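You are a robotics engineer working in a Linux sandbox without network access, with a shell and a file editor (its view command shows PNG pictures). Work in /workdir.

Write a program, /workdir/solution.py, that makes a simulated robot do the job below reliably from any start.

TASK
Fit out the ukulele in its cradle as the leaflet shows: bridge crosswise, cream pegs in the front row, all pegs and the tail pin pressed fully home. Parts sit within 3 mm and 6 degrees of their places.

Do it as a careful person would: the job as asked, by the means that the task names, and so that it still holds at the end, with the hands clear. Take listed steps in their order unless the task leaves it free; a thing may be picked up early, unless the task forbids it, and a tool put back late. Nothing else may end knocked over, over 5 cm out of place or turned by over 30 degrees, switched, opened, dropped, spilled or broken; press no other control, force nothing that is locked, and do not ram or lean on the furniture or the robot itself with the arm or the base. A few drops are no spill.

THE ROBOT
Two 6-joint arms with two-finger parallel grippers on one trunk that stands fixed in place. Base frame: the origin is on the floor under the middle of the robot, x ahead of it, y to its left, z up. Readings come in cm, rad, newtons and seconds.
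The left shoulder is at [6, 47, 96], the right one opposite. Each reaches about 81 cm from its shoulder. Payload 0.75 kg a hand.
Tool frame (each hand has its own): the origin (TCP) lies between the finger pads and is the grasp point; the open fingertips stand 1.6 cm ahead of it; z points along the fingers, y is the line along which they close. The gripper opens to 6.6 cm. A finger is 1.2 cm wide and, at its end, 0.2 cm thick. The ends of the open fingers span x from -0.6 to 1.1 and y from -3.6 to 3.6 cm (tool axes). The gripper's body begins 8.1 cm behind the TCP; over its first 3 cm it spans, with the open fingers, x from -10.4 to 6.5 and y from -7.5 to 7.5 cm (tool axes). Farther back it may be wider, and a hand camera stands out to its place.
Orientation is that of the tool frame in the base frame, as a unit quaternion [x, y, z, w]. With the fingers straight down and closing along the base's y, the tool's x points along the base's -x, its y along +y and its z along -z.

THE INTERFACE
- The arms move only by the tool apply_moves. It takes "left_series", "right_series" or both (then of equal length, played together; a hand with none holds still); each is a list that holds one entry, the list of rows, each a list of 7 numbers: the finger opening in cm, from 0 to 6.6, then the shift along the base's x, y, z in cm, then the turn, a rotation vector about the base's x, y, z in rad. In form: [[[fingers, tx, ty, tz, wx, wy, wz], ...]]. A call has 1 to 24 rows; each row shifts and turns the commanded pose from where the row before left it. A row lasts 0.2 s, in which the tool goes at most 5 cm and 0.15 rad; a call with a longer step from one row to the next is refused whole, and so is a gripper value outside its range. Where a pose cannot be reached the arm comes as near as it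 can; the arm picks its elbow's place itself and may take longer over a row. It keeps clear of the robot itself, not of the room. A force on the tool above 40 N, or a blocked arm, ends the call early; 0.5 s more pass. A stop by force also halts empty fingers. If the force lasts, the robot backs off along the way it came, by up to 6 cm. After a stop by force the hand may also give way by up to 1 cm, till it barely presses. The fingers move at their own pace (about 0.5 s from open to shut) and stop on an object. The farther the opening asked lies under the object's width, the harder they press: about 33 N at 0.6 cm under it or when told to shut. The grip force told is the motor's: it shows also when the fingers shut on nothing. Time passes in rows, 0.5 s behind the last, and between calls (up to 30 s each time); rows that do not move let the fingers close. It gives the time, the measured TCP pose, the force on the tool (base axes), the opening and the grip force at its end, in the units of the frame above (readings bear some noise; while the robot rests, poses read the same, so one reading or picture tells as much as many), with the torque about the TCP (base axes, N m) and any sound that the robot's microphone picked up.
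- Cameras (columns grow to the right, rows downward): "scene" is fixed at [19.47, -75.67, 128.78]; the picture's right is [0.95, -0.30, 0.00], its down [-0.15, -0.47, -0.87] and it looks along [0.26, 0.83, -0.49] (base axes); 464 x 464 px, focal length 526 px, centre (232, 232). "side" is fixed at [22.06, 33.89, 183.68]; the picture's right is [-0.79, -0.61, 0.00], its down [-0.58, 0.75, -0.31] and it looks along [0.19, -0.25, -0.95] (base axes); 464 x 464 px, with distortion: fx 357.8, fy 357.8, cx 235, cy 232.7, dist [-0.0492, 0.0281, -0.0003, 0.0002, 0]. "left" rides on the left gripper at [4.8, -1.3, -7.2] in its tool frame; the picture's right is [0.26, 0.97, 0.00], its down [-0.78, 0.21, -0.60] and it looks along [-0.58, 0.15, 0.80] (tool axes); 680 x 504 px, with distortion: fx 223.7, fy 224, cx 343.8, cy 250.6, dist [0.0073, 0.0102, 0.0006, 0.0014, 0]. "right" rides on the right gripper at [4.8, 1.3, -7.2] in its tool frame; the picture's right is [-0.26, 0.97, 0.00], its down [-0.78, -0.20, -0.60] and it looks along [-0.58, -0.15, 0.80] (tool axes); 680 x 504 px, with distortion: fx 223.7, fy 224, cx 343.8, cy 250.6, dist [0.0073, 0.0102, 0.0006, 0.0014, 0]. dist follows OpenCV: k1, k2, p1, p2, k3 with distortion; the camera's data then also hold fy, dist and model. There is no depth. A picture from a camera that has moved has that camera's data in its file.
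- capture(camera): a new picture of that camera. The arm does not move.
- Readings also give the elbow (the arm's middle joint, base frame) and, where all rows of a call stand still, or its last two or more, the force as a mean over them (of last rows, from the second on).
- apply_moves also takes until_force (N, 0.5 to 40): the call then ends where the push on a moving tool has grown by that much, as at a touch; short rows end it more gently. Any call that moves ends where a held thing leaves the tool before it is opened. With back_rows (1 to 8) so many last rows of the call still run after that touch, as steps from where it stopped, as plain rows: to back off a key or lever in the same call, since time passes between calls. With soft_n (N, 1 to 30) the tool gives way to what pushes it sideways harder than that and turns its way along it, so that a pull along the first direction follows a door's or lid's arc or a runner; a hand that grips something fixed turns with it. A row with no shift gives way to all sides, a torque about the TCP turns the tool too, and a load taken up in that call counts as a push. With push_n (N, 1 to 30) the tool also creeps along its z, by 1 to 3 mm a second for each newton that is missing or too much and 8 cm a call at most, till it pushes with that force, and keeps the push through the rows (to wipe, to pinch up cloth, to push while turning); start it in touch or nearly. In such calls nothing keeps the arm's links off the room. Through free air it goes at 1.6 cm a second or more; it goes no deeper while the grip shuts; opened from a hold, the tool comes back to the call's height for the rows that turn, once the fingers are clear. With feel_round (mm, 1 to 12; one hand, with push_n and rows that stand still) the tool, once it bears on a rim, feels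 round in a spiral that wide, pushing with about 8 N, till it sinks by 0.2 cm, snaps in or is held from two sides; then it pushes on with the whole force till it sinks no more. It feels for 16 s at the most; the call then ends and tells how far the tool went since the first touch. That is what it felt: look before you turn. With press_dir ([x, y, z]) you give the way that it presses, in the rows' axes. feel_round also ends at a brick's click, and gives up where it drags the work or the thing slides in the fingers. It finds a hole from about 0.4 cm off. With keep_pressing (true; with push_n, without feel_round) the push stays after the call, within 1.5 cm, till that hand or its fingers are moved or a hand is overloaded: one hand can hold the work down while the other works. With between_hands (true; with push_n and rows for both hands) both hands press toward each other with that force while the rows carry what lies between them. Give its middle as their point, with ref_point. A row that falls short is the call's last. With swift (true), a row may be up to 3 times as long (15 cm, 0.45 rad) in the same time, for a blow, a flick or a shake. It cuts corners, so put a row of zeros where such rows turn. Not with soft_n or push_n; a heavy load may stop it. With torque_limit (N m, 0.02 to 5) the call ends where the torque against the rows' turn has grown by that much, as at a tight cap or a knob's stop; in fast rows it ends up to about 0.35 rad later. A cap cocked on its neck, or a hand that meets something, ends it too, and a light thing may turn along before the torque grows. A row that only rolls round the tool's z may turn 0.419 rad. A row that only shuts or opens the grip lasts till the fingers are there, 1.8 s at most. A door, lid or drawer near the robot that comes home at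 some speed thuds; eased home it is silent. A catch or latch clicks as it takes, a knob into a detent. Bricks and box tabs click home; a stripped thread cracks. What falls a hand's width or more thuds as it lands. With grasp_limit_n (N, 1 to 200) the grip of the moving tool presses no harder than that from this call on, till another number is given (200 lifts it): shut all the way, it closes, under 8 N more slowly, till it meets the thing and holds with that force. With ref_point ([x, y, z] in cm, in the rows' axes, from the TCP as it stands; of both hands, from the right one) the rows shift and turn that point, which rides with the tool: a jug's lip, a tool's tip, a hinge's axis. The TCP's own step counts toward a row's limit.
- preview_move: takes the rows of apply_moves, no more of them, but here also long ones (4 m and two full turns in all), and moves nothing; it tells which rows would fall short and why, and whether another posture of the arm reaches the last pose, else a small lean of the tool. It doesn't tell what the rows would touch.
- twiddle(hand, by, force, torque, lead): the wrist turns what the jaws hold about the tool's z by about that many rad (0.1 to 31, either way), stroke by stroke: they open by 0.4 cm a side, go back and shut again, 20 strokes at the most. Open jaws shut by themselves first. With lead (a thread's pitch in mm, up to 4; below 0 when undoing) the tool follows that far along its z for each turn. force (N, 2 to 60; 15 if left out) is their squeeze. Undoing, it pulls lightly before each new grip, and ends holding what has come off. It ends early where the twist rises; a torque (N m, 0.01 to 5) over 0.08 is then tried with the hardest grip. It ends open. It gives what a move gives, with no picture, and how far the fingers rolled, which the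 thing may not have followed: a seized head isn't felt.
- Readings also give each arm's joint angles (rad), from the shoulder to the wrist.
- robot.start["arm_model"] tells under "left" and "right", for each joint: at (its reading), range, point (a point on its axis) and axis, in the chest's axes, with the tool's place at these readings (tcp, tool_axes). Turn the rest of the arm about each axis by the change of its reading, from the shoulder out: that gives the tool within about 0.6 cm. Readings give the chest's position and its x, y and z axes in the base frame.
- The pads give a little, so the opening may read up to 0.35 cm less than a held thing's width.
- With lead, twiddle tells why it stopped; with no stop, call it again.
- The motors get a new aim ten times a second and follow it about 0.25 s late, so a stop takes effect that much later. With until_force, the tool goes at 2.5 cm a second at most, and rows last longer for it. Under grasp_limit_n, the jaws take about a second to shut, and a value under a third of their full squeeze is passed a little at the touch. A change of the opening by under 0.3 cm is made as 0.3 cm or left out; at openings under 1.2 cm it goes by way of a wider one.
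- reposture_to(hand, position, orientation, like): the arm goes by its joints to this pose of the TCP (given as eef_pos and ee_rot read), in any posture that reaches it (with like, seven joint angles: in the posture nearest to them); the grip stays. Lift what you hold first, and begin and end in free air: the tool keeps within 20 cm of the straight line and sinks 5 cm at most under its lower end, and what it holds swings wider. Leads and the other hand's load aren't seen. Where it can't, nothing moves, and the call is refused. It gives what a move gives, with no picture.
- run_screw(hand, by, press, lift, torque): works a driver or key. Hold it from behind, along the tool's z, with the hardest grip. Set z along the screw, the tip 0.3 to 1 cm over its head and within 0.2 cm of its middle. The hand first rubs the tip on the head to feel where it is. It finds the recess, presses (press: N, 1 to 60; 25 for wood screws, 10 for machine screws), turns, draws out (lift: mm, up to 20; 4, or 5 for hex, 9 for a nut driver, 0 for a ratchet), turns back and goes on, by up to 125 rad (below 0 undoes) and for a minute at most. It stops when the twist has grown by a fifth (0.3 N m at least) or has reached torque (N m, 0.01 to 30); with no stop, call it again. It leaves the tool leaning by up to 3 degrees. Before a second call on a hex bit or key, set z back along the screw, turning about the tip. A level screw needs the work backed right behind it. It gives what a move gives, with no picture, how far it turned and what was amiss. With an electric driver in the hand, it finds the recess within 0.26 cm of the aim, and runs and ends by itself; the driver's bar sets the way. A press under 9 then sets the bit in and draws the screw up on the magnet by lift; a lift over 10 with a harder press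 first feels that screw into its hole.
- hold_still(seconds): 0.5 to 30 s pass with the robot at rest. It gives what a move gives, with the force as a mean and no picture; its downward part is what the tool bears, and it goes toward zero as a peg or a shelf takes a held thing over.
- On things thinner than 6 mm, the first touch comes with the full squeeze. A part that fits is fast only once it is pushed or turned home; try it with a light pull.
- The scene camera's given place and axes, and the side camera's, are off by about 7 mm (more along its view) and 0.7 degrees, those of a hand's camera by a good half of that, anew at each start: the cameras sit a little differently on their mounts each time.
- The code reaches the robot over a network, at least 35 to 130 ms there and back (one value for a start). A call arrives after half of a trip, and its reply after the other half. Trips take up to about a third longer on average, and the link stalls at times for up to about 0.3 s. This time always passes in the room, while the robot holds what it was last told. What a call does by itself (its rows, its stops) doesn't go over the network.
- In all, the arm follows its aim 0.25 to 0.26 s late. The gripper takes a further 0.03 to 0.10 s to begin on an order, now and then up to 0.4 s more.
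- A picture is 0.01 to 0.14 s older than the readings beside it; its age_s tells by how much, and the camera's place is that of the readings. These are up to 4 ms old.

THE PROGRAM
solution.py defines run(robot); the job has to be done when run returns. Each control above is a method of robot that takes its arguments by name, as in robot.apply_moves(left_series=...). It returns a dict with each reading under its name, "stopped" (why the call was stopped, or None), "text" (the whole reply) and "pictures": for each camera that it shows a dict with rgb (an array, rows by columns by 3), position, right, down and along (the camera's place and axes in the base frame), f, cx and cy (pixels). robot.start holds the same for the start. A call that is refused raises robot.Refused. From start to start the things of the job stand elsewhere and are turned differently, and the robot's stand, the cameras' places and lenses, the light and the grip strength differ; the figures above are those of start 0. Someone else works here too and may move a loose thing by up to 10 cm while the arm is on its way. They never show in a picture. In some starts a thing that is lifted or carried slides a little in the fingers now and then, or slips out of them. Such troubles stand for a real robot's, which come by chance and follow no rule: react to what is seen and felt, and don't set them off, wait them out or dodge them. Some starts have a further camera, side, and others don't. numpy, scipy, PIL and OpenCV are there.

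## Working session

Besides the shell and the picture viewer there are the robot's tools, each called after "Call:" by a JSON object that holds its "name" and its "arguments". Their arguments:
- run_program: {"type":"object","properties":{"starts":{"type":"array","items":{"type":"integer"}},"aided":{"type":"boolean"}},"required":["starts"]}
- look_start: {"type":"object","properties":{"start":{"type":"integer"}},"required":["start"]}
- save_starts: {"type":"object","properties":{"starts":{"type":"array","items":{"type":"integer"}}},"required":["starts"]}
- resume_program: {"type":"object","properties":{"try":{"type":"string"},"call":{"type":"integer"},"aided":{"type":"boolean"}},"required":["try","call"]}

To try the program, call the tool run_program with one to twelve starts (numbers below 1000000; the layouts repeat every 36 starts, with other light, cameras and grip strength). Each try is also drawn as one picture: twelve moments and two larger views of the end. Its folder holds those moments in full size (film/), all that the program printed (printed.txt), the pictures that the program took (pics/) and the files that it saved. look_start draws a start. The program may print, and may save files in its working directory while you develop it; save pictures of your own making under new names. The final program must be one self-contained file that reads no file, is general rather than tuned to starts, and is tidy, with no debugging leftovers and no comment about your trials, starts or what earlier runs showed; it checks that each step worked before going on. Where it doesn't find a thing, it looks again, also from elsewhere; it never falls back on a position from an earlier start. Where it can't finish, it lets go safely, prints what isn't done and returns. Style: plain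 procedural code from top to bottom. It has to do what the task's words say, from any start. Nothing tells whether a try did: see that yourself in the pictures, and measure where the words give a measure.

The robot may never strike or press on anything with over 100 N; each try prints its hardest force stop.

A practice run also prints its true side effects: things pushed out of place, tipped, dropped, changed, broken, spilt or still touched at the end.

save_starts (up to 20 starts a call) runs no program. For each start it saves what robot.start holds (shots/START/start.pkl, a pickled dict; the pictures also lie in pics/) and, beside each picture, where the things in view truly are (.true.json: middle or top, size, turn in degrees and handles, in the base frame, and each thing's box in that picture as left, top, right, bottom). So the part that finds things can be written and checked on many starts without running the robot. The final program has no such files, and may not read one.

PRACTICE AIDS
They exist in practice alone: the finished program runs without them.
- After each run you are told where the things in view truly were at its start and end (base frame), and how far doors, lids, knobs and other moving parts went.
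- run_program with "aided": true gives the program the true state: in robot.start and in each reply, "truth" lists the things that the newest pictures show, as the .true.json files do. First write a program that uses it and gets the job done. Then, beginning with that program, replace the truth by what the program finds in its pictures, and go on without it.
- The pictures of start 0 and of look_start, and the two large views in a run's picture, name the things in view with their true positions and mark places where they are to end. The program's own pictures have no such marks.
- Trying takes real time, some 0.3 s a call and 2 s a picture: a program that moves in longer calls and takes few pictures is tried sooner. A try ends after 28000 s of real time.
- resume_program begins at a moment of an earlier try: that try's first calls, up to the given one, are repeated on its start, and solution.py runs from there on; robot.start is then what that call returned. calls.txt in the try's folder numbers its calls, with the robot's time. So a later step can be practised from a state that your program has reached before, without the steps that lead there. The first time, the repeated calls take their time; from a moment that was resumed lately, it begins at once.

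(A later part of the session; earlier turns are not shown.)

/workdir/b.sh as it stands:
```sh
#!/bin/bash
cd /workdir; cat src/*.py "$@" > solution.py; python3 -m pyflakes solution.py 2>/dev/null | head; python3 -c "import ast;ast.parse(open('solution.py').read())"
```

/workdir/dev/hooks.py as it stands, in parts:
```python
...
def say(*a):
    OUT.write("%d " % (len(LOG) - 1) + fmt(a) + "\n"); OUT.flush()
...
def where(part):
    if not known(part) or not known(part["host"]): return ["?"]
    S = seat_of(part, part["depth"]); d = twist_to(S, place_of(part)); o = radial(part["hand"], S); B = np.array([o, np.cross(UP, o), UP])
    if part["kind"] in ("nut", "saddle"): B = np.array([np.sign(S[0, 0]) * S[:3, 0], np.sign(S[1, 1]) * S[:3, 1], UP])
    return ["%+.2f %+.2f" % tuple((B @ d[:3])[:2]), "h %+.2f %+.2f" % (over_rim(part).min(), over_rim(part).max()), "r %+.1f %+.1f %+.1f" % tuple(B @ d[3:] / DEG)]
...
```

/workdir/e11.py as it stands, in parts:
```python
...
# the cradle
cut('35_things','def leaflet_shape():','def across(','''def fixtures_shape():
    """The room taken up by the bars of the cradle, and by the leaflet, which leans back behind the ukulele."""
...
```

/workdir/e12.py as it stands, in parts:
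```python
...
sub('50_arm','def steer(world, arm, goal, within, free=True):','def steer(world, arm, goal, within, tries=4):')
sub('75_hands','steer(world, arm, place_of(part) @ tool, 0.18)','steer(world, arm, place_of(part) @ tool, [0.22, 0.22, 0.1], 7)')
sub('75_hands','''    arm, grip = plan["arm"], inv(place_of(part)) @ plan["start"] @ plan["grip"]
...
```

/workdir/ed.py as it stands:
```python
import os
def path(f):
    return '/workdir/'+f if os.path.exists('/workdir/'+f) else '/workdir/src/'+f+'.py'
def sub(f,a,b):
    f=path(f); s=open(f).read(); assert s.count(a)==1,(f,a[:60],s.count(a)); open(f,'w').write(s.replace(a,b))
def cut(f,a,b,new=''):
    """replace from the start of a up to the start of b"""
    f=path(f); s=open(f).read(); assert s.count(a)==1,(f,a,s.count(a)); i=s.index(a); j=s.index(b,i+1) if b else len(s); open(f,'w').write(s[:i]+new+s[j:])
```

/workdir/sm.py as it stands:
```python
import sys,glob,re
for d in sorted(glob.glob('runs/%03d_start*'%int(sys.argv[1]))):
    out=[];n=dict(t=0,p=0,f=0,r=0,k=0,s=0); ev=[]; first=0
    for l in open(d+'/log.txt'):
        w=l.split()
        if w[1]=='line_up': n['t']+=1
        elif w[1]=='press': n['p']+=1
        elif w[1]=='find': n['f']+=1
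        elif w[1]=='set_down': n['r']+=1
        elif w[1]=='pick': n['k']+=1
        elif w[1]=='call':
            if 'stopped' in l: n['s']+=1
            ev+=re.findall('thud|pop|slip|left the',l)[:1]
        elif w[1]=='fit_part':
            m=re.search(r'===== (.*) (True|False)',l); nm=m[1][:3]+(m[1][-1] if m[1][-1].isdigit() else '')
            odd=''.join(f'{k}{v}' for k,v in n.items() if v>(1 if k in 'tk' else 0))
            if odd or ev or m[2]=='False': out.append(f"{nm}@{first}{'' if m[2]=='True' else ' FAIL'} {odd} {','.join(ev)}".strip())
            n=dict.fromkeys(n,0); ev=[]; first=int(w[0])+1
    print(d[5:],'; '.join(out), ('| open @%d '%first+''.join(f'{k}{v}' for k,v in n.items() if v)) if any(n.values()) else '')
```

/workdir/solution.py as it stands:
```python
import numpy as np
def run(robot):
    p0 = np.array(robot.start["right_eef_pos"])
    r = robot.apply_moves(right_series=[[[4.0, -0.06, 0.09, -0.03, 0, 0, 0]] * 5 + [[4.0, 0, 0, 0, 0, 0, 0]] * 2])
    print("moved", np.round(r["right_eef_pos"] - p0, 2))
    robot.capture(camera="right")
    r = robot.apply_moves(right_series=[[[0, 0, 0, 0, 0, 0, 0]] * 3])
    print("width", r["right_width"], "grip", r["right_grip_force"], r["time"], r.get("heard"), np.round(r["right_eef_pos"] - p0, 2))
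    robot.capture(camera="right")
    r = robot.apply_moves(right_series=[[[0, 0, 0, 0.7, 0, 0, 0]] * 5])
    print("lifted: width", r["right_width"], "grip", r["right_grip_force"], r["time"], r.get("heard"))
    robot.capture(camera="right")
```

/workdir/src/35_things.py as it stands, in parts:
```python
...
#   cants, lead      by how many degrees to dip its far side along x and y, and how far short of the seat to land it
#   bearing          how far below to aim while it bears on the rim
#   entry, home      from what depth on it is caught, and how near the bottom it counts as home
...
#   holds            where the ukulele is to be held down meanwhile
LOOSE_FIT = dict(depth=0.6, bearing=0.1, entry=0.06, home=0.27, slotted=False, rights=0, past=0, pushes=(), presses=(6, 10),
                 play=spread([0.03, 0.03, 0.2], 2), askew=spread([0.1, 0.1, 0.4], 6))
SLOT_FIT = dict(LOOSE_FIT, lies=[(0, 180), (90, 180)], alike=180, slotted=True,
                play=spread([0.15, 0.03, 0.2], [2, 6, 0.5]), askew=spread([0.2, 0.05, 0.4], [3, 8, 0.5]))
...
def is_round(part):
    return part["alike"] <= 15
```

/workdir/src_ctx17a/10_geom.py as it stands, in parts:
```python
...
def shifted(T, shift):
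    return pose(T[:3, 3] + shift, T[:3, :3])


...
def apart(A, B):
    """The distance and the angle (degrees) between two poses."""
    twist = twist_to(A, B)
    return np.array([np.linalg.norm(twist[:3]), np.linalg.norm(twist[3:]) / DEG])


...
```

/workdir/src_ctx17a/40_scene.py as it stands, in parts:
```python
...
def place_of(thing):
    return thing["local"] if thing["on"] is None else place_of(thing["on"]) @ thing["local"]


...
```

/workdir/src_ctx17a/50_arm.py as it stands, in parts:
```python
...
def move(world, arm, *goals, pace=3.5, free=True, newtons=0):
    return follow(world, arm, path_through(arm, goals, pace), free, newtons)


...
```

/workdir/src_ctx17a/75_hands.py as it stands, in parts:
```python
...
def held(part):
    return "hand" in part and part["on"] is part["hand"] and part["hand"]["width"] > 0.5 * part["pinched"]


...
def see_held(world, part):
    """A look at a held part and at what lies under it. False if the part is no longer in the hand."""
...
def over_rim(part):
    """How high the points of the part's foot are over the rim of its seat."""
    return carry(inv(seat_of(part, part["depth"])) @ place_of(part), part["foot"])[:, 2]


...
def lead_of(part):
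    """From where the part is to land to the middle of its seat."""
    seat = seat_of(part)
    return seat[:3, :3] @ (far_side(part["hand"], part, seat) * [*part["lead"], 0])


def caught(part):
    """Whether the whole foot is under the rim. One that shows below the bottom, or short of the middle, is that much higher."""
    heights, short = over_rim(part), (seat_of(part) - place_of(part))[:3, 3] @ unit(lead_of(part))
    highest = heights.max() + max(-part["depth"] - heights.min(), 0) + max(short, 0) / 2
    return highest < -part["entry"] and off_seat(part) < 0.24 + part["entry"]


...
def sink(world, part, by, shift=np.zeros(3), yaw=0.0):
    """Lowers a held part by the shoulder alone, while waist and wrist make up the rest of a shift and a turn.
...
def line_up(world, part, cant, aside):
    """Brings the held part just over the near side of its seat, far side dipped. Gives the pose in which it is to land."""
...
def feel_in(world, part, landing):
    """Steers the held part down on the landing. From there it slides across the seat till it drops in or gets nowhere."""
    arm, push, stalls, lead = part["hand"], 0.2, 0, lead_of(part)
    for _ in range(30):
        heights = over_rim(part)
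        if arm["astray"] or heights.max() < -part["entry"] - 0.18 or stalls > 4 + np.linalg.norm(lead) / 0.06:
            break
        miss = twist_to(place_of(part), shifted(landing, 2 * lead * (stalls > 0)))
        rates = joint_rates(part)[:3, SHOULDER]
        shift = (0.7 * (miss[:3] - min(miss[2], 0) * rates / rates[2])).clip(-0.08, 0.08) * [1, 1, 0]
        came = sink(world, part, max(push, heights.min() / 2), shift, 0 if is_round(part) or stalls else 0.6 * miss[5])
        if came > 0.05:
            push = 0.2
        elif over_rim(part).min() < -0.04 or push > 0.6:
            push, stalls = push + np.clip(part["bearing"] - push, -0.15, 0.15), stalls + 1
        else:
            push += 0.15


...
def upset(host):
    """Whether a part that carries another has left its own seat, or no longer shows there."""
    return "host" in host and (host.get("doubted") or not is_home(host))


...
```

```bash
cd /workdir && cat dev/drop2.py | tail -12; python3 - <<'E'
from ed import *
sub('75_hands','''From there it slides across the seat till it drops in or gets nowhere."""
    arm, push, stalls, lead = part["hand"], 0.2, 0, lead_of(part)''','''From there it slides across the seat, swinging a little if that is a slot,
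    till it drops in or gets nowhere."""
    arm, push, stalls, swung, lead = part["hand"], 0.2, 0, 0.0, lead_of(part)''')
sub('75_hands','''        came = sink(world, part, max(push, heights.min() / 2), shift, 0 if is_round(part) or stalls else 0.6 * miss[5])
''','''        yaw = part["swing"] * DEG * min(stalls / 4, 1) * np.sin(stalls * np.pi / 3) - swung
        came = sink(world, part, max(push, heights.min() / 2), shift, yaw if is_round(part) or stalls else 0.6 * miss[5])
        swung += yaw
''')
sub('35_things','rights=0, past=0, pushes=()','rights=0, past=0, swing=0, pushes=()')
sub('35_things','alike=180, slotted=True,','alike=180, slotted=True, swing=2.8,')
sub('35_things','#   bearing          how far below to aim while it bears on the rim','#   bearing, swing   how far below to aim while it bears on the rim, and by how many degrees to swing it meanwhile')
E
cat > dev/swing.py <<'E'


_enter, _fit_part, ROUNDS = enter, fit_part, {}
def enter(world, part, cant):
    if part["slotted"] and ROUNDS.get(part["name"], 0) < 2:
        ROUNDS[part["name"]] = n = ROUNDS.get(part["name"], 0) + 1
        for mode in ((0, 1, 1, 0) if (n + int(world["robot"].start["left_eef_pos"][0] * 100)) % 2 else (1, 0, 0, 1)):
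            part["swing"] = 2.8 * mode
            landing = line_up(world, part, cant, np.zeros(3)); g = part["local"]
            if not held(part) or apart(place_of(part), landing)[0] > 3: return False
            feel_in(world, part, landing)
            if not see_held(world, part): return False
            say("TEST", part["name"], n, mode, caught(part), part["pinched"], *apart(g, part["local"]), part["hand"]["astray"], *where(part))
            move(world, part["hand"], shifted(part["hand"]["local"], (1.0 - over_rim(part).min()) * UP), pace=0.4, free=False)
            if not see_held(world, part) or upset(part["host"]): return False
        part["swing"] = 2.8
        if n == 1: return False
    return _enter(world, part, cant)
def fit_part(world, part):
    if part["kind"] not in ("soundboard", "fretboard", "nut", "saddle"): return True
    return _fit_part(world, part)
E
./b.sh dev/hooks.py dev/swing.py
```

```text
    if r and part["name"] in DROPS and part["name"] not in DROPPED and EARLY[part["name"]]:
        arm = part["hand"]; way = unit(np.array([44, 5, 0]) - arm["local"][:3, 3] * [1, 1, 0])
        move(world, arm, twisted(arm["local"], np.r_[way * DICE.uniform(4, 9) + 2 * UP, place_of(part)[:3, 0] * DICE.choice([-0.35, 0.35])]), pace=1.5, free=False)
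        let_fall(world, part); return False
    return r
def approach(world, part, goal):
    if part["name"] in DROPS and part["name"] not in DROPPED:
        travel(world, part["hand"], shifted(goal, [DICE.uniform(-7, -1), DICE.uniform(0, 9), 5.5]) @ inv(part["local"]), part)
        let_fall(world, part); return False
    return _approach2(world, part, goal)
def fit_part(world, part):
    return _fit_part2(world, part) if part["name"] in ONLY else False
```

Call:
{"name": "run_program", "arguments": {"starts": [309,298,302,304,306,279,290,283]}}

```text
start 309: the program ran to its end; ended at 854 s after 642 calls; force stops 0; side effects: none; picture: runs/051_start309/film.png
truly, at the start (base frame, cm): round soundboard middle [58.4, 32.6, 74.9], turned 178.0 degrees; cream bone saddle middle [39.0, 28.5, 75.4], turned -90.0 degrees; black string nut middle [41.8, 9.6, 74.9], turned 49.0 degrees; dark fretboard middle [41.6, -12.4, 75.0], turned -94.0 degrees; shell medallion middle [33.1, -5.6, 74.7], turned -31.0 degrees; shell medallion middle [36.6, 16.0, 74.7], turned 161.0 degrees; cream tuning peg middle [37.0, -30.5, 76.3], turned -90.0 degrees; cream tuning peg middle [37.0, -35.5, 76.3], turned -90.0 degrees; cream tuning peg middle [37.0, -40.5, 76.3], turned -90.0 degrees; cream tuning peg middle [37.0, -45.5, 76.3], turned -90.0 degrees; black tuning peg middle [42.5, -30.5, 76.3], turned -90.0 degrees; black tuning peg middle [42.5, -35.5, 76.3], turned -90.0 degrees; black tuning peg middle [42.5, -40.5, 76.3], turned -90.0 degrees; black tuning peg middle [42.5, -45.5, 76.3], turned -90.0 degrees; brass tail pin middle [39.7, -50.5, 76.0], turned -90.0 degrees; ukulele body middle [56.0, -10.7, 76.9], turned -90.0 degrees
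truly, at the end (base frame, cm): round soundboard middle [56.1, 7.4, 78.1], turned -89.0 degrees; cream bone saddle middle [56.2, 7.4, 79.3], turned 91.0 degrees; black string nut middle [56.0, -24.4, 78.1], turned 90.0 degrees; dark fretboard middle [56.0, -13.6, 78.2], turned -90.0 degrees; shell medallion middle [33.1, -5.6, 74.7], turned -31.0 degrees; shell medallion middle [36.6, 16.0, 74.7], turned 161.0 degrees; cream tuning peg middle [37.0, -30.5, 76.3], turned -90.0 degrees; cream tuning peg middle [37.0, -35.5, 76.3], turned -90.0 degrees; cream tuning peg middle [37.0, -40.5, 76.3], turned -90.0 degrees; cream tuning peg middle [37.0, -45.5, 76.3], turned -90.0 degrees; black tuning peg middle [42.5, -30.5, 76.3], turned -90.0 degrees; black tuning peg middle [42.5, -35.5, 76.3], turned -90.0 degrees; black tuning peg middle [42.5, -40.5, 76.3], turned -90.0 degrees; black tuning peg middle [42.5, -45.5, 76.3], turned -90.0 degrees; brass tail pin middle [39.7, -50.5, 76.0], turned -90.0 degrees
The ukulele is fitted out.
119 looks 642 calls 854 s; wall 1070

start 298: the program ran to its end; ended at 858 s after 610 calls; force stops 0; side effects: none; picture: runs/051_start298/film.png
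truly, at the start (base frame, cm): round soundboard middle [55.0, 38.2, 74.9], turned 159.0 degrees; cream bone saddle middle [39.0, 28.5, 75.4], turned -90.0 degrees; black string nut middle [38.4, 38.6, 74.9], turned 161.0 degrees; dark fretboard middle [38.7, -8.9, 75.2], turned -96.0 degrees; shell medallion middle [60.6, 22.3, 74.7], turned -90.0 degrees; shell medallion middle [48.5, 24.6, 74.7], turned 148.0 degrees; cream tuning peg middle [37.0, -30.5, 76.3], turned -90.0 degrees; cream tuning peg middle [37.0, -35.5, 76.3], turned -90.0 degrees; cream tuning peg middle [37.0, -40.5, 76.3], turned -90.0 degrees; cream tuning peg middle [37.0, -45.5, 76.3], turned -90.0 degrees; black tuning peg middle [42.5, -30.5, 76.3], turned -90.0 degrees; black tuning peg middle [42.5, -35.5, 76.3], turned -90.0 degrees; black tuning peg middle [42.5, -40.5, 76.3], turned -90.0 degrees; black tuning peg middle [42.5, -45.5, 76.3], turned -90.0 degrees; brass tail pin middle [39.7, -50.5, 76.0], turned -90.0 degrees; ukulele body middle [56.0, -10.7, 76.9], turned -90.0 degrees
truly, at the end (base frame, cm): round soundboard middle [56.1, 7.4, 78.1], turned 90.0 degrees; cream bone saddle middle [56.1, 7.4, 79.2], turned 90.0 degrees; black string nut middle [56.0, -24.4, 78.1], turned -90.0 degrees; dark fretboard middle [56.0, -13.7, 78.2], turned -90.0 degrees; shell medallion middle [60.6, 22.3, 74.7], turned -90.0 degrees; shell medallion middle [48.5, 24.6, 74.7], turned 148.0 degrees; cream tuning peg middle [37.0, -30.5, 76.3], turned -90.0 degrees; cream tuning peg middle [37.0, -35.5, 76.3], turned -90.0 degrees; cream tuning peg middle [37.0, -40.5, 76.3], turned -90.0 degrees; cream tuning peg middle [37.0, -45.5, 76.3], turned -90.0 degrees; black tuning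 peg middle [42.5, -30.5, 76.3], turned -90.0 degrees; black tuning peg middle [42.5, -35.5, 76.3], turned -90.0 degrees; black tuning peg middle [42.5, -40.5, 76.3], turned -90.0 degrees; black tuning peg middle [42.5, -45.5, 76.3], turned -90.0 degrees; brass tail pin middle [39.7, -50.5, 76.0], turned -90.0 degrees
The ukulele is fitted out.
129 looks 610 calls 858 s; wall 1043

start 302: the program ran to its end; ended at 842 s after 661 calls; force stops 1, the hardest at 40 N; side effects: none; picture: runs/051_start302/film.png
truly, at the start (base frame, cm): round soundboard middle [42.7, 40.7, 74.9], turned -29.0 degrees; cream bone saddle middle [39.0, 28.5, 75.4], turned -90.0 degrees; black string nut middle [42.1, 13.4, 74.9], turned 163.0 degrees; dark fretboard middle [40.2, -8.9, 75.2], turned -98.0 degrees; shell medallion middle [33.4, 7.7, 74.7], turned -108.0 degrees; shell medallion middle [32.5, 28.7, 74.7], turned 96.0 degrees; cream tuning peg middle [37.0, -30.5, 76.3], turned -90.0 degrees; cream tuning peg middle [37.0, -35.5, 76.3], turned -90.0 degrees; cream tuning peg middle [37.0, -40.5, 76.3], turned -90.0 degrees; cream tuning peg middle [37.0, -45.5, 76.3], turned -90.0 degrees; black tuning peg middle [42.5, -30.5, 76.3], turned -90.0 degrees; black tuning peg middle [42.5, -35.5, 76.3], turned -90.0 degrees; black tuning peg middle [42.5, -40.5, 76.3], turned -90.0 degrees; black tuning peg middle [42.5, -45.5, 76.3], turned -90.0 degrees; brass tail pin middle [39.7, -50.5, 76.0], turned -90.0 degrees; ukulele body middle [56.0, -10.7, 76.9], turned -90.0 degrees
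truly, at the end (base frame, cm): round soundboard middle [56.2, 7.4, 78.1], turned -88.0 degrees; cream bone saddle middle [56.3, 7.3, 79.3], turned 92.0 degrees; black string nut middle [56.0, -24.4, 78.1], turned 89.0 degrees; dark fretboard middle [56.0, -13.6, 78.2], turned -90.0 degrees; shell medallion middle [33.4, 7.7, 74.7], turned -108.0 degrees; shell medallion middle [32.5, 28.7, 74.7], turned 96.0 degrees; cream tuning peg middle [37.0, -30.5, 76.3], turned -90.0 degrees; cream tuning peg middle [37.0, -35.5, 76.3], turned -90.0 degrees; cream tuning peg middle [37.0, -40.5, 76.3], turned -90.0 degrees; cream tuning peg middle [37.0, -45.5, 76.3], turned -90.0 degrees; black tuning peg middle [42.5, -30.5, 76.3], turned -90.0 degrees; black tuning peg middle [42.5, -35.5, 76.3], turned -90.0 degrees; black tuning peg middle [42.5, -40.5, 76.3], turned -90.0 degrees; black tuning peg middle [42.5, -45.5, 76.3], turned -90.0 degrees; brass tail pin middle [39.7, -50.5, 76.0], turned -90.0 degrees
The ukulele is fitted out.
111 looks 661 calls 842 s; wall 1118

start 304: the program ran to its end; ended at 1293 s after 980 calls; force stops 0; side effects: none; picture: runs/051_start304/film.png
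truly, at the start (base frame, cm): round soundboard middle [63.8, 42.1, 74.9], turned -91.0 degrees; cream bone saddle middle [44.0, 43.5, 75.4], turned -90.0 degrees; black string nut middle [38.6, 20.5, 74.9], turned 175.0 degrees; dark fretboard middle [42.9, 6.1, 75.2], turned -94.0 degrees; shell medallion middle [49.3, 15.1, 74.7], turned 93.0 degrees; shell medallion middle [43.5, 24.3, 74.7], turned -150.0 degrees; cream tuning peg middle [42.0, -15.5, 76.3], turned -90.0 degrees; cream tuning peg middle [42.0, -20.5, 76.3], turned -90.0 degrees; cream tuning peg middle [42.0, -25.5, 76.3], turned -90.0 degrees; cream tuning peg middle [42.0, -30.5, 76.3], turned -90.0 degrees; black tuning peg middle [47.5, -15.5, 76.3], turned -90.0 degrees; black tuning peg middle [47.5, -20.5, 76.3], turned -90.0 degrees; black tuning peg middle [47.5, -25.5, 76.3], turned -90.0 degrees; black tuning peg middle [47.5, -30.5, 76.3], turned -90.0 degrees; brass tail pin middle [44.7, -35.5, 76.0], turned -90.0 degrees; ukulele body middle [61.0, 4.3, 76.9], turned -90.0 degrees
truly, at the end (base frame, cm): round soundboard middle [61.2, 22.5, 78.1], turned -94.0 degrees; cream bone saddle middle [61.2, 22.5, 79.2], turned -94.0 degrees; black string nut middle [61.1, -9.3, 78.1], turned 90.0 degrees; dark fretboard middle [61.1, 1.4, 78.2], turned -90.0 degrees; shell medallion middle [49.3, 15.1, 74.7], turned 93.0 degrees; shell medallion middle [43.5, 24.3, 74.7], turned -150.0 degrees; cream tuning peg middle [42.0, -15.5, 76.3], turned -90.0 degrees; cream tuning peg middle [42.0, -20.5, 76.3], turned -90.0 degrees; cream tuning peg middle [42.0, -25.5, 76.3], turned -90.0 degrees; cream tuning peg middle [42.0, -30.5, 76.3], turned -90.0 degrees; black tuning peg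 middle [47.5, -15.5, 76.3], turned -90.0 degrees; black tuning peg middle [47.5, -20.5, 76.3], turned -90.0 degrees; black tuning peg middle [47.5, -25.5, 76.3], turned -90.0 degrees; black tuning peg middle [47.5, -30.5, 76.3], turned -90.0 degrees; brass tail pin middle [44.7, -35.5, 76.0], turned -90.0 degrees
The ukulele is fitted out.
154 looks 980 calls 1293 s; wall 1615

start 306: the program ran to its end; ended at 994 s after 694 calls; force stops 0; side effects: none; picture: runs/051_start306/film.png
truly, at the start (base frame, cm): round soundboard middle [65.8, 28.6, 74.9], turned -107.0 degrees; cream bone saddle middle [39.0, 28.5, 75.4], turned -90.0 degrees; black string nut middle [46.7, 23.1, 74.9], turned 160.0 degrees; dark fretboard middle [38.4, -13.1, 75.1], turned -88.0 degrees; shell medallion middle [41.1, 11.7, 74.7], turned 62.0 degrees; shell medallion middle [39.5, 38.0, 74.7], turned 94.0 degrees; cream tuning peg middle [37.0, -30.5, 76.3], turned -90.0 degrees; cream tuning peg middle [37.0, -35.5, 76.3], turned -90.0 degrees; cream tuning peg middle [37.0, -40.5, 76.3], turned -90.0 degrees; cream tuning peg middle [37.0, -45.5, 76.3], turned -90.0 degrees; black tuning peg middle [42.5, -30.5, 76.3], turned -90.0 degrees; black tuning peg middle [42.5, -35.5, 76.3], turned -90.0 degrees; black tuning peg middle [42.5, -40.5, 76.3], turned -90.0 degrees; black tuning peg middle [42.5, -45.5, 76.3], turned -90.0 degrees; brass tail pin middle [39.7, -50.5, 76.0], turned -90.0 degrees; ukulele body middle [56.0, -10.7, 76.9], turned -90.0 degrees
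truly, at the end (base frame, cm): round soundboard middle [56.2, 7.5, 78.1], turned -92.0 degrees; cream bone saddle middle [56.2, 7.5, 79.2], turned 88.0 degrees; black string nut middle [56.0, -24.3, 78.1], turned -90.0 degrees; dark fretboard middle [56.1, -13.5, 78.2], turned -90.0 degrees; shell medallion middle [41.1, 11.7, 74.7], turned 62.0 degrees; shell medallion middle [39.5, 38.0, 74.7], turned 94.0 degrees; cream tuning peg middle [37.0, -30.5, 76.3], turned -90.0 degrees; cream tuning peg middle [37.0, -35.5, 76.3], turned -90.0 degrees; cream tuning peg middle [37.0, -40.5, 76.3], turned -90.0 degrees; cream tuning peg middle [37.0, -45.5, 76.3], turned -90.0 degrees; black tuning peg middle [42.5, -30.5, 76.3], turned -90.0 degrees; black tuning peg middle [42.5, -35.5, 76.3], turned -90.0 degrees; black tuning peg middle [42.5, -40.5, 76.3], turned -90.0 degrees; black tuning peg middle [42.5, -45.5, 76.3], turned -90.0 degrees; brass tail pin middle [39.7, -50.5, 76.0], turned -90.0 degrees
The ukulele is fitted out.
127 looks 694 calls 994 s; wall 1233

start 279: the program ran to its end; ended at 881 s after 648 calls; force stops 0; side effects: none; picture: runs/051_start279/film.png
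truly, at the start (base frame, cm): round soundboard middle [62.6, 39.2, 74.9], turned -132.0 degrees; cream bone saddle middle [44.0, 38.5, 75.4], turned -90.0 degrees; black string nut middle [37.2, 29.7, 74.9], turned -23.0 degrees; dark fretboard middle [43.2, 2.0, 75.2], turned -111.0 degrees; shell medallion middle [47.9, 22.8, 74.7], turned -126.0 degrees; shell medallion middle [50.9, 46.7, 74.7], turned 142.0 degrees; cream tuning peg middle [42.0, -20.5, 76.3], turned -90.0 degrees; cream tuning peg middle [42.0, -25.5, 76.3], turned -90.0 degrees; cream tuning peg middle [42.0, -30.5, 76.3], turned -90.0 degrees; cream tuning peg middle [42.0, -35.5, 76.3], turned -90.0 degrees; black tuning peg middle [47.5, -20.5, 76.3], turned -90.0 degrees; black tuning peg middle [47.5, -25.5, 76.3], turned -90.0 degrees; black tuning peg middle [47.5, -30.5, 76.3], turned -90.0 degrees; black tuning peg middle [47.5, -35.5, 76.3], turned -90.0 degrees; brass tail pin middle [44.8, -40.5, 76.0], turned -90.0 degrees; ukulele body middle [61.0, -0.7, 76.9], turned -90.0 degrees
truly, at the end (base frame, cm): round soundboard middle [61.1, 17.5, 78.1], turned -91.0 degrees; cream bone saddle middle [45.7, 16.2, 74.9], turned -73.0 degrees; black string nut middle [61.0, -14.3, 78.1], turned -90.0 degrees; dark fretboard middle [61.0, -3.5, 78.2], turned -90.0 degrees; shell medallion middle [40.6, 27.4, 74.7], turned -130.0 degrees; shell medallion middle [50.9, 46.7, 74.7], turned 142.0 degrees; cream tuning peg middle [42.0, -20.5, 76.3], turned -90.0 degrees; cream tuning peg middle [42.0, -25.5, 76.3], turned -90.0 degrees; cream tuning peg middle [42.0, -30.5, 76.3], turned -90.0 degrees; cream tuning peg middle [42.0, -35.5, 76.3], turned -90.0 degrees; black tuning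 peg middle [47.5, -20.5, 76.3], turned -90.0 degrees; black tuning peg middle [47.5, -25.5, 76.3], turned -90.0 degrees; black tuning peg middle [47.5, -30.5, 76.3], turned -90.0 degrees; black tuning peg middle [47.5, -35.5, 76.3], turned -90.0 degrees; brass tail pin middle [44.8, -40.5, 76.0], turned -90.0 degrees
Not done: saddle
131 looks 648 calls 881 s; wall 1095

start 290: the program ran to its end; ended at 1465 s after 1077 calls; force stops 0; side effects: none; picture: runs/051_start290/film.png
truly, at the start (base frame, cm): round soundboard middle [56.2, 44.7, 74.9], turned -178.0 degrees; cream bone saddle middle [44.0, 43.5, 75.4], turned -90.0 degrees; black string nut middle [45.6, 32.1, 74.9], turned 87.0 degrees; dark fretboard middle [41.1, 3.0, 75.1], turned -93.0 degrees; shell medallion middle [41.7, 27.1, 74.7], turned -163.0 degrees; shell medallion middle [45.4, 52.0, 74.7], turned -44.0 degrees; cream tuning peg middle [42.0, -15.5, 76.3], turned -90.0 degrees; cream tuning peg middle [42.0, -20.5, 76.3], turned -90.0 degrees; cream tuning peg middle [42.0, -25.5, 76.3], turned -90.0 degrees; cream tuning peg middle [42.0, -30.5, 76.3], turned -90.0 degrees; black tuning peg middle [47.5, -15.5, 76.3], turned -90.0 degrees; black tuning peg middle [47.5, -20.5, 76.3], turned -90.0 degrees; black tuning peg middle [47.5, -25.5, 76.3], turned -90.0 degrees; black tuning peg middle [47.5, -30.5, 76.3], turned -90.0 degrees; brass tail pin middle [44.7, -35.5, 76.0], turned -90.0 degrees; ukulele body middle [61.0, 4.3, 76.9], turned -90.0 degrees
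truly, at the end (base frame, cm): round soundboard middle [61.2, 22.5, 78.1], turned -88.0 degrees; cream bone saddle middle [61.3, 22.5, 79.2], turned -88.0 degrees; black string nut middle [61.0, -9.3, 78.1], turned 90.0 degrees; dark fretboard middle [61.0, 1.5, 78.2], turned -90.0 degrees; shell medallion middle [41.7, 27.1, 74.7], turned -163.0 degrees; shell medallion middle [45.4, 52.0, 74.7], turned -44.0 degrees; cream tuning peg middle [42.0, -15.5, 76.3], turned -90.0 degrees; cream tuning peg middle [42.0, -20.5, 76.3], turned -90.0 degrees; cream tuning peg middle [42.0, -25.5, 76.3], turned -90.0 degrees; cream tuning peg middle [42.0, -30.5, 76.3], turned -90.0 degrees; black tuning peg middle [47.5, -15.5, 76.3], turned -90.0 degrees; black tuning peg middle [47.5, -20.5, 76.3], turned -90.0 degrees; black tuning peg middle [47.5, -25.5, 76.3], turned -90.0 degrees; black tuning peg middle [47.5, -30.5, 76.3], turned -90.0 degrees; brass tail pin middle [44.7, -35.5, 76.0], turned -90.0 degrees
The ukulele is fitted out.
193 looks 1077 calls 1465 s; wall 1793

start 283: the program ran to its end; ended at 1541 s after 1097 calls; force stops 1, the hardest at 40 N; side effects: none; picture: runs/051_start283/film.png
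truly, at the start (base frame, cm): round soundboard middle [64.5, 21.9, 74.9], turned 38.0 degrees; cream bone saddle middle [34.0, 23.5, 75.4], turned -90.0 degrees; black string nut middle [40.6, 30.8, 74.9], turned 2.0 degrees; dark fretboard middle [34.8, -2.3, 75.1], turned -72.0 degrees; shell medallion middle [52.0, 23.8, 74.7], turned -148.0 degrees; shell medallion middle [44.8, 23.9, 74.7], turned 177.0 degrees; cream tuning peg middle [32.0, -35.5, 76.3], turned -90.0 degrees; cream tuning peg middle [32.0, -40.5, 76.3], turned -90.0 degrees; cream tuning peg middle [32.0, -45.5, 76.3], turned -90.0 degrees; cream tuning peg middle [32.0, -50.5, 76.3], turned -90.0 degrees; black tuning peg middle [37.5, -35.5, 76.3], turned -90.0 degrees; black tuning peg middle [37.5, -40.5, 76.3], turned -90.0 degrees; black tuning peg middle [37.5, -45.5, 76.3], turned -90.0 degrees; black tuning peg middle [37.5, -50.5, 76.3], turned -90.0 degrees; brass tail pin middle [34.7, -55.5, 76.0], turned -90.0 degrees; ukulele body middle [51.0, -15.7, 76.9], turned -90.0 degrees
truly, at the end (base frame, cm): round soundboard middle [51.2, 2.3, 78.1], turned 87.0 degrees; cream bone saddle middle [51.2, 2.3, 79.3], turned 87.0 degrees; black string nut middle [51.0, -29.4, 78.1], turned -90.0 degrees; dark fretboard middle [51.1, -18.6, 78.2], turned -90.0 degrees; shell medallion middle [52.0, 23.8, 74.7], turned -148.0 degrees; shell medallion middle [44.8, 23.9, 74.7], turned 177.0 degrees; cream tuning peg middle [32.0, -35.5, 76.3], turned -90.0 degrees; cream tuning peg middle [32.0, -40.5, 76.3], turned -90.0 degrees; cream tuning peg middle [32.0, -45.5, 76.3], turned -90.0 degrees; cream tuning peg middle [32.0, -50.5, 76.3], turned -90.0 degrees; black tuning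 peg middle [37.5, -35.5, 76.3], turned -90.0 degrees; black tuning peg middle [37.5, -40.5, 76.3], turned -90.0 degrees; black tuning peg middle [37.5, -45.5, 76.3], turned -90.0 degrees; black tuning peg middle [37.5, -50.5, 76.3], turned -90.0 degrees; brass tail pin middle [34.7, -55.5, 76.0], turned -90.0 degrees
The ukulele is fitted out.
186 looks 1097 calls 1541 s; wall 1795
```

```bash
cd /workdir; python3 sm.py 51; for d in runs/051_*; do grep TEST $d/log.txt | awk -v d=${d:14} '{k=$3" "$4" w"$7; if(!(k in s)) o[++n]=k; s[k]=s[k] ($5==1?" S":" n") ($6=="True"?"+":"-")} END{printf "%s:",d; for(i=1;i<=n;i++) printf " | %s%s",o[i],s[o[i]]; print ""}'; done; cat runs/051_*/log.txt | grep TEST | awk '{t[$3" "$5]++; g[$3" "$5]+=($6=="True"); sl[$3" "$5]+=$8; ro[$3" "$5]+=$9} END{for(k in t) print k,g[k]"/"t[k],"slide",sl[k]/t[k],"rot",ro[k]/t[k]}' | sort
```

```text
051_start279 fre@14 t2; nut@24 t10r2k3; sou@75 t8f1r2k3; sad@122 FAIL f3 
051_start283 nut@22 t19f1r4k6s2 left the,left the; sou@112 t4f1r1k2; sou@139 t7f2r1k3s1; sad@176 f1 
051_start290 nut@22 t13r3k4; sou@89 t13f1r2k3; sou@149 f2r1; sou@163 t2f2r1k2; sad@183 f1 
051_start298 nut@22 t10p2r2k4; sad@87 t9r1k2 
051_start302 sou@0 t2; nut@26 t9r1k2; sad@68 t9r1k2s1 
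051_start304 nut@22 t19r4k5; sad@111 t9r1k2 
051_start306 nut@24 t9r2k3; sou@72 t7f1r2k3; sad@116 f1 
051_start309 nut@22 t9r1k2; sou@65 t7f1r2k3; sad@109 f1 
279: | nut 1 w0.8 S+ n+ n- S+ | nut 2 w0.8 n+ S+ S+ n- | saddle 1 w0.4 S+ n+ n+ S+ | saddle 2 w0.4 n+ S+ S+
283: | nut 1 w0.8 n- S+ S+ n+ | nut 2 w3.6 S+ n+ n+ S- | saddle 1 w0.4 n+ S+ S+ | saddle 2 w0.4 S+ n+ n+ S+
290: | nut 1 w0.8 n- S- S- n- | nut 2 w0.8 S- n+ n+ S+ | saddle 1 w4.4 n+ S+ S+ n+ | saddle 2 w4.4 S- n- n- S-
298: | nut 1 w0.8 n+ S+ S+ n+ | nut 2 w0.8 S+ n+ n+ S+ | saddle 1 w0.4 n+ S+ S+ n+ | saddle 2 w0.4 S+ n+ n+ S+
302: | nut 1 w0.8 n+ S+ S+ n+ | nut 2 w0.8 S+ n+ n+ S- | saddle 1 w0.4 n- S+ S+ n- | saddle 2 w0.4 S+ n+ n+ S-
304: | nut 1 w0.8 n- S+ S- n- | nut 2 w0.8 S- n+ n- S- | saddle 1 w4.4 n+ S+ S+ n+ | saddle 2 w4.4 S+ n+ n+ S+
306: | nut 1 w0.8 S+ n- n- S- | nut 2 w3.6 n+ S+ S- n- | saddle 1 w0.4 S+ n+ n+ S+ | saddle 2 w0.4 n+ S+
309: | nut 1 w3.6 n+ S+ S- n- | nut 2 w3.6 S+ n+ n+ S+ | saddle 1 w0.4 n+ S+ S+ n+ | saddle 2 w0.4 S+ n+
nut 0 20/32 slide 0.0928125 rot 2.34469
nut 1 21/32 slide 0.0846875 rot 1.82063
saddle 0 24/28 slide 0.0142857 rot 0.235357
saddle 1 27/30 slide 0.0136667 rot 0.208333
```

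```bash
cd /workdir && grep -v sink runs/051_start279/log.txt | grep -A200 "===== nut" | grep -v "see_held\|line_up" | cut -c1-140 | head -50
```

```text
74 fit_part ===== nut True 294 calls; now 402 t 525.8 cpu 44.79 wall 685.32
75 see_standing True [44.08, 38.68, 74.59] uku 1.00/27 blo 0.95/215 sad 0.97/36
76 see_standing True [44.08, 38.67, 74.59] uku 0.00/0 blo 0.88/200 sad 0.98/45
77 pick saddle True left cost 4.04 w 0.4 tilt -16.53 False
81 TEST saddle 1 1 True 0.4 0.0 0.09 False +0.03 +0.00 h -0.63 -0.38 r +6.3 +2.8 +0.1
84 TEST saddle 1 0 True 0.4 0.0 0.02 False -0.01 +0.02 h -0.62 -0.32 r +6.3 +3.4 +0.0
87 TEST saddle 1 0 True 0.4 0.0 0.08 False +0.08 -0.01 h -0.59 -0.30 r +6.1 +3.2 +0.4
90 TEST saddle 1 1 True 0.4 0.0 0.09 False +0.07 +0.00 h -0.60 -0.32 r +6.3 +3.2 -0.0
95 set_down True [48.0, -10.0, 74.08] [45.76, 16.17, 74.08] 0.04 uku 0.92/276 sad 0.94/65 sad 0.94/65
96 see_standing True [45.77, 16.17, 74.08] uku 0.75/186 sad 0.93/75 sad 0.93/75
97 see_standing True [45.77, 16.17, 74.08] uku 0.59/112 sad 0.98/79 sad 0.98/79
98 pick saddle True left cost 0.23 w 0.4 tilt 21.41 False
102 TEST saddle 2 0 True 0.4 0.01 0.34 False +0.16 +0.02 h -0.35 -0.15 r +5.0 +2.0 -0.2
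105 TEST saddle 2 1 True 0.4 0.01 0.11 False +0.04 +0.03 h -0.65 -0.36 r +6.3 +3.2 -0.8
108 TEST saddle 2 1 True 0.4 0.01 0.18 False +0.10 +0.03 h -0.58 -0.33 r +5.4 +2.8 -1.9
112 set_down True [45.77, 16.17, 74.08] [45.63, 16.27, 74.08] 0.09 uku 0.74/173 sad 0.96/78 sad 0.96/78
113 find soundboard True [61.06, 17.64, 77.29] 0.23
114 see_standing True [61.06, 17.64, 77.3] uku 0.96/934 sou 0.98/314 sou 0.98/314
115 see_standing True [61.05, 17.63, 77.29] uku 0.96/1055 sou 0.89/283 sou 0.89/283
116 pick soundboard True left cost 0.16 w 1.8 tilt 18.09 False
120 push_in 0 +0.04 -0.05 h -0.65 -0.30 r +0.9 +1.8 -0.2
120 enter ----- soundboard True 14
121 inspect soundboard True proud 0.07 +0.03 -0.05 h -0.57 -0.53 r +0.0 +0.2 -0.6 uku 0.98/980 sou 0.85/283
121 fit_part ===== soundboard True 39 calls; now 628 t 818.1 cpu 64.3 wall 1031.4
123 find saddle True [45.6, 16.38, 74.28] 126.25
126 find saddle True [45.56, 16.36, 74.28] 125.67
129 find saddle True [45.63, 16.34, 74.2] 126.45
130 fit_part ===== saddle False 244 calls; now 646 t 869.8 cpu 86.38 wall 1089.02
```

```bash
cd /workdir && python3 - <<'E'
from ed import *
sub('75_hands','''From there it slides across the seat, swinging a little if that is a slot,
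    till it drops in or gets nowhere."""
    arm, push, stalls, swung, lead = part["hand"], 0.2, 0, 0.0, lead_of(part)''','''From there it slides across the seat till it drops in or gets nowhere."""
    arm, push, stalls, lead = part["hand"], 0.2, 0, lead_of(part)''')
sub('75_hands','''        yaw = part["swing"] * DEG * min(stalls / 4, 1) * np.sin(stalls * np.pi / 3) - swung
        came = sink(world, part, max(push, heights.min() / 2), shift, yaw if is_round(part) or stalls else 0.6 * miss[5])
        swung += yaw
''','''        came = sink(world, part, max(push, heights.min() / 2), shift, 0 if is_round(part) or stalls else 0.6 * miss[5])
''')
sub('35_things','rights=0, past=0, swing=0, pushes=()','rights=0, past=0, pushes=()')
sub('35_things','alike=180, slotted=True, swing=2.8,','alike=180, slotted=True,')
sub('35_things','#   bearing, swing   how far below to aim while it bears on the rim, and by how many degrees to swing it meanwhile','#   bearing          how far below to aim while it bears on the rim')
E
diff src/75_hands.py src_ctx17a/75_hands.py; sed -n '/^def lying/,/^def review/p' src/40_scene.py; rm -f v/a.png; python3 lv.py 051_start279 122 123 126 129 c=saddle r=50 2>&1 | tail -1
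```

```text
def lying(thing, degrees):
    """The thing turned about x and set down, with the middle of its first piece over the origin."""
    T = spin("x", degrees)
    middle = carry(T, thing["form"]["solids"][0]["middle"])
    return shifted(T, [-middle[0], -middle[1], thing.get("raised", 0) - carry(T, corners_of(thing["form"]))[:, 2].min()])


def probes_of(form, T):
    """Points on top of a shape with their paints, and points just outside it at its foot and at its top."""
    corners, dice = carry(T, corners_of(form)), np.random.default_rng(0)
    gap = 0.5 + 0.03 * np.ptp(corners[:, :2], axis=0).max()
    points = dice.uniform(corners[:, :2].min(0) - gap, corners[:, :2].max(0) + gap, (900, 2))
    above = pose([0, 0, 500], about(0, np.pi))
    depth, paints = cast(np.c_[points * [1, -1] / 500, np.ones(len(points))], pieces_of(dict(pose=above), [(form, T)]))
    on = np.isfinite(depth)
    away = np.linalg.norm(points[:, None] - points[on], axis=-1).min(1)
    ring = points[(away > 0.6 * gap) & (away < 1.2 * gap)][:40]
    rows = np.concatenate([np.flatnonzero(on & (paints == paint))[:40] for paint in np.unique(paints[on])])
    return np.c_[points, 500 - depth][rows], paints[rows], [at_height(ring, z) for z in (corners[:, 2].min(), corners[:, 2].max())]


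def ground_in(view, others):
    """Where the picture shows the table, or other things that are known to stand there."""
    covered = np.zeros(view["rgb"].shape[:2], np.float32)
    for piece, T in pieces_of(view, others):
        points = carry(T, piece["points"])
        if points[:, 2].min() > 0.5:
            cv2.fillConvexPoly(covered, cv2.convexHull(to_pixels(view, flatten(points)).clip(-2000, 2000).astype(np.int32)), 0.7)
    return np.maximum(paint_map(view, PAINT["table"]), covered)


def guesses(world, view, thing, heights, ground):
    """Poses at which the picture has the thing's paints and the ground round them, the likeliest few for each way it can lie."""
    others, best = in_the_way(world, view, thing), []
    first = thing["form"]["solids"][0]
    size = np.ptp(corners_of(thing["form"])[:, :2], axis=0).max()
    spots = cell_points(2 + int(size / 12)).reshape(-1, 2)
    spots = np.c_[spots, under(heights, spots)]
    spots = spots[spots[:, 2] < heights.min() + (7 if "hand" in thing else 1)]
    bare = paint_map(view, PAINT["table"])
    for tip, period in thing["lies"][:None if world["begun"] else 1]:
        base, paint = lying(thing, tip), thing["form"]["solids"][-1 if tip else 0]["paint"]
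        shows = cv2.dilate(paint_map(view, paint, 1.5), np.ones((9, 9))) * (1 - bare) > 0.3
        middles = spots + carry(base, first["middle"])
        pixels, ahead = project(view, middles), carry(inv(view["pose"]), middles)
        sight = np.minimum(45 + size, 3 * (view["pose"][2, 3] - middles[:, 2]))
        rows = np.flatnonzero(in_frame(view, pixels, 20) & (ahead[:, 2] > 3) & (np.linalg.norm(ahead, axis=1) < sight))
        rows = rows[shows[tuple(pixels[rows].round().astype(int).T[::-1])]]
        depth, cover = cast(ahead[rows] / ahead[rows, 2:], pieces_of(view, others))
        rows = rows[depth > ahead[rows, 2] + np.where(cover == paint, 5, 0)][:30000]
        if not len(rows):
            continue
        clear = lookup(ground, project(view, spots[rows, None] + at_height(circle(min(size / 2 + 1, 8), n=12), 0))).mean(1)
        rows = np.random.default_rng(0).permutation(rows[clear >= min(0.5, clear.max() - 0.2)])[:1200]
        (inner, paints, outer), found, most = probes_of(thing["form"], base), [], len(best) + 5
        for yaw in np.arange(-period / 2, period / 2, np.clip(300 / size, 5, 20)):
            R = spin("z", yaw)
            inside = project(view, spots[rows, None] + carry(R, inner))
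            outside = [project(view, spots[rows, None] + carry(R, ring)) for ring in outer]
            score = sum(lookup(paint_map(view, p), inside[:, paints == p], cv2.BORDER_CONSTANT).sum(1) for p in set(paints)) / len(paints)
            ringed = np.maximum(*(lookup(ground, ring) for ring in outside)).mean(1)
            score += ringed - (ringed < 0.25) - lookup(bare, inside).mean(1)
            found += [(score[k], shifted(R @ base, spots[rows[k]])) for k in np.argsort(-score)[:12]]
        for score, T in sorted(found, key=lambda pair: -pair[0]):
            if score > 0.8 and len(best) < most and all(np.any(apart(T, other) > [1 + size / 25, 40]) for other in best):
                best.append(T)
    return best


def standing_out(view, form, T, ground):
    """By how much more the picture has a shape's paints just inside its outline than outside it. That is marked down
    if the ground shows on one side of it only, as along the table's edge, and is naught if the fingers hide much of it."""
    s, whole = (edge_samples(view, [(shape(form["solids"]), T)], others) for others in ([(view["fingers"], place_of(view["arm"]))], ()))
    if len(s["pixels"]) <= 0.6 * len(whole["pixels"]):
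        return 0.0
    sides = np.array([s["pixels"] + gap * s["outward"] for gap in (-2, 5)])
    inside, outside = sum(lookup(paint_map(view, p), sides[:, s["inside"] == p]).sum(1) for p in set(s["inside"]))
    groundless = np.maximum(1 - lookup(ground, np.array([s["pixels"] + gap * s["outward"] for gap in (6, 12)])).max(0) / 0.7, 0)
    return (inside - outside - 1.5 * np.linalg.norm(groundless @ s["outward"])) / len(s["pixels"])


def slant_of(thing, T):
    return thing.get("slant", TUMBLED if 45 < lean(T) < 135 and is_round(thing) else LEVEL)


def search(world, view, thing, least=0.65):
    """Looks for a thing anywhere in the picture: resting flat or in its seat, or, if that fits much worse, leaning or on its head."""
    table, best = world["things"]["table"], None
    heights = height_map(world, thing, *(part for part in world["parts"] if np.ptp(corners_of(part["form"])) < 6))
    size, others = np.ptp(corners_of(thing["form"])), in_the_way(world, view, thing)
    rough, ground = 0.4 + size / 40, ground_in(view, others)
    tried = [T for T in guesses(world, view, thing, heights, ground)
             if all(np.linalg.norm(T[:2, 3] - place[:2]) > 3 + size / 2 for place in thing.get("not at", ()))]
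    if "hand" in thing and known(thing["host"]):
        tried += list(twins(thing, place_of(thing["host"]) @ thing["seat"])[:4])
    for leaning in (False, True)[:1 + ("hand" in thing)]:
        for T in tried if least < 0.9 else ():
            slant = LEANING if leaning else slant_of(thing, T)
            camera = sway(world, table, T[:3, 3]) - sway(world, view["arm"], T[:3, 3])
            cov = spread([rough, rough, slant[0]], [*slant[1:], 10], about(2, heading(T) * DEG)) + camera @ world["cov"] @ camera.T
            found = fit(view, thing["form"], T, cov, others, tries=1)
            if 0.35 < found["share"] < 0.75:
                found = fit(view, thing["form"], T, cov, others)
            middle = carry(found["pose"], thing["form"]["solids"][0]["middle"])
            score = worth(thing, found) - 0.25 * (lean(T) > 135) - max(0.5 - standing_out(view, thing["form"], found["pose"], ground), 0)
            if score > least and under(heights, middle) < max(middle[2], under(heights, T[:3, 3]) + 0.1):
                best, least = (T, found["pose"], slant), score
        least += 0.12
    if best is None:
        return False
    T, seen, slant = best
    rest_at(world, thing, twisted(T, twist_to(T, seen) * [1, 1, 0, 0, 0, 1]), slant, 5, 30)
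    return locate(world, view, thing, start=seen)


def rest_at(world, thing, T, slant, shift, degrees):
    """Enters a thing that rests at about that pose, give or take a slant, and a shift and a turn along its support."""
    cov = spread([shift, shift, slant[0]], [*slant[1:], degrees], about(2, heading(T) * DEG))
    put(world, thing, T, cov, world["things"]["table"])


def edges_due(view, thing, others):
    return len(edge_samples(view, [(thing["form"], place_of(thing))], others, 2.5)["pixels"])


def in_plain_view(world, view, thing):
    shown, whole = (edges_due(view, thing, others) for others in (in_the_way(world, view, thing), ()))
    return shown > max(30, 0.6 * whole) and in_frame(view, project(view, place_of(thing)[:3, 3]), 25)


def vacated(view, thing):
    """Whether the picture shows the bare table where the thing should be."""
    middles = carry(place_of(thing), [piece["middle"] for piece in thing["form"]["solids"]])
    return lookup(paint_map(view, PAINT["table"], 1.5), project(view, middles)[None]).mean() > 0.5


def review(world, view, thing):
KeyError: 'saddle'
```

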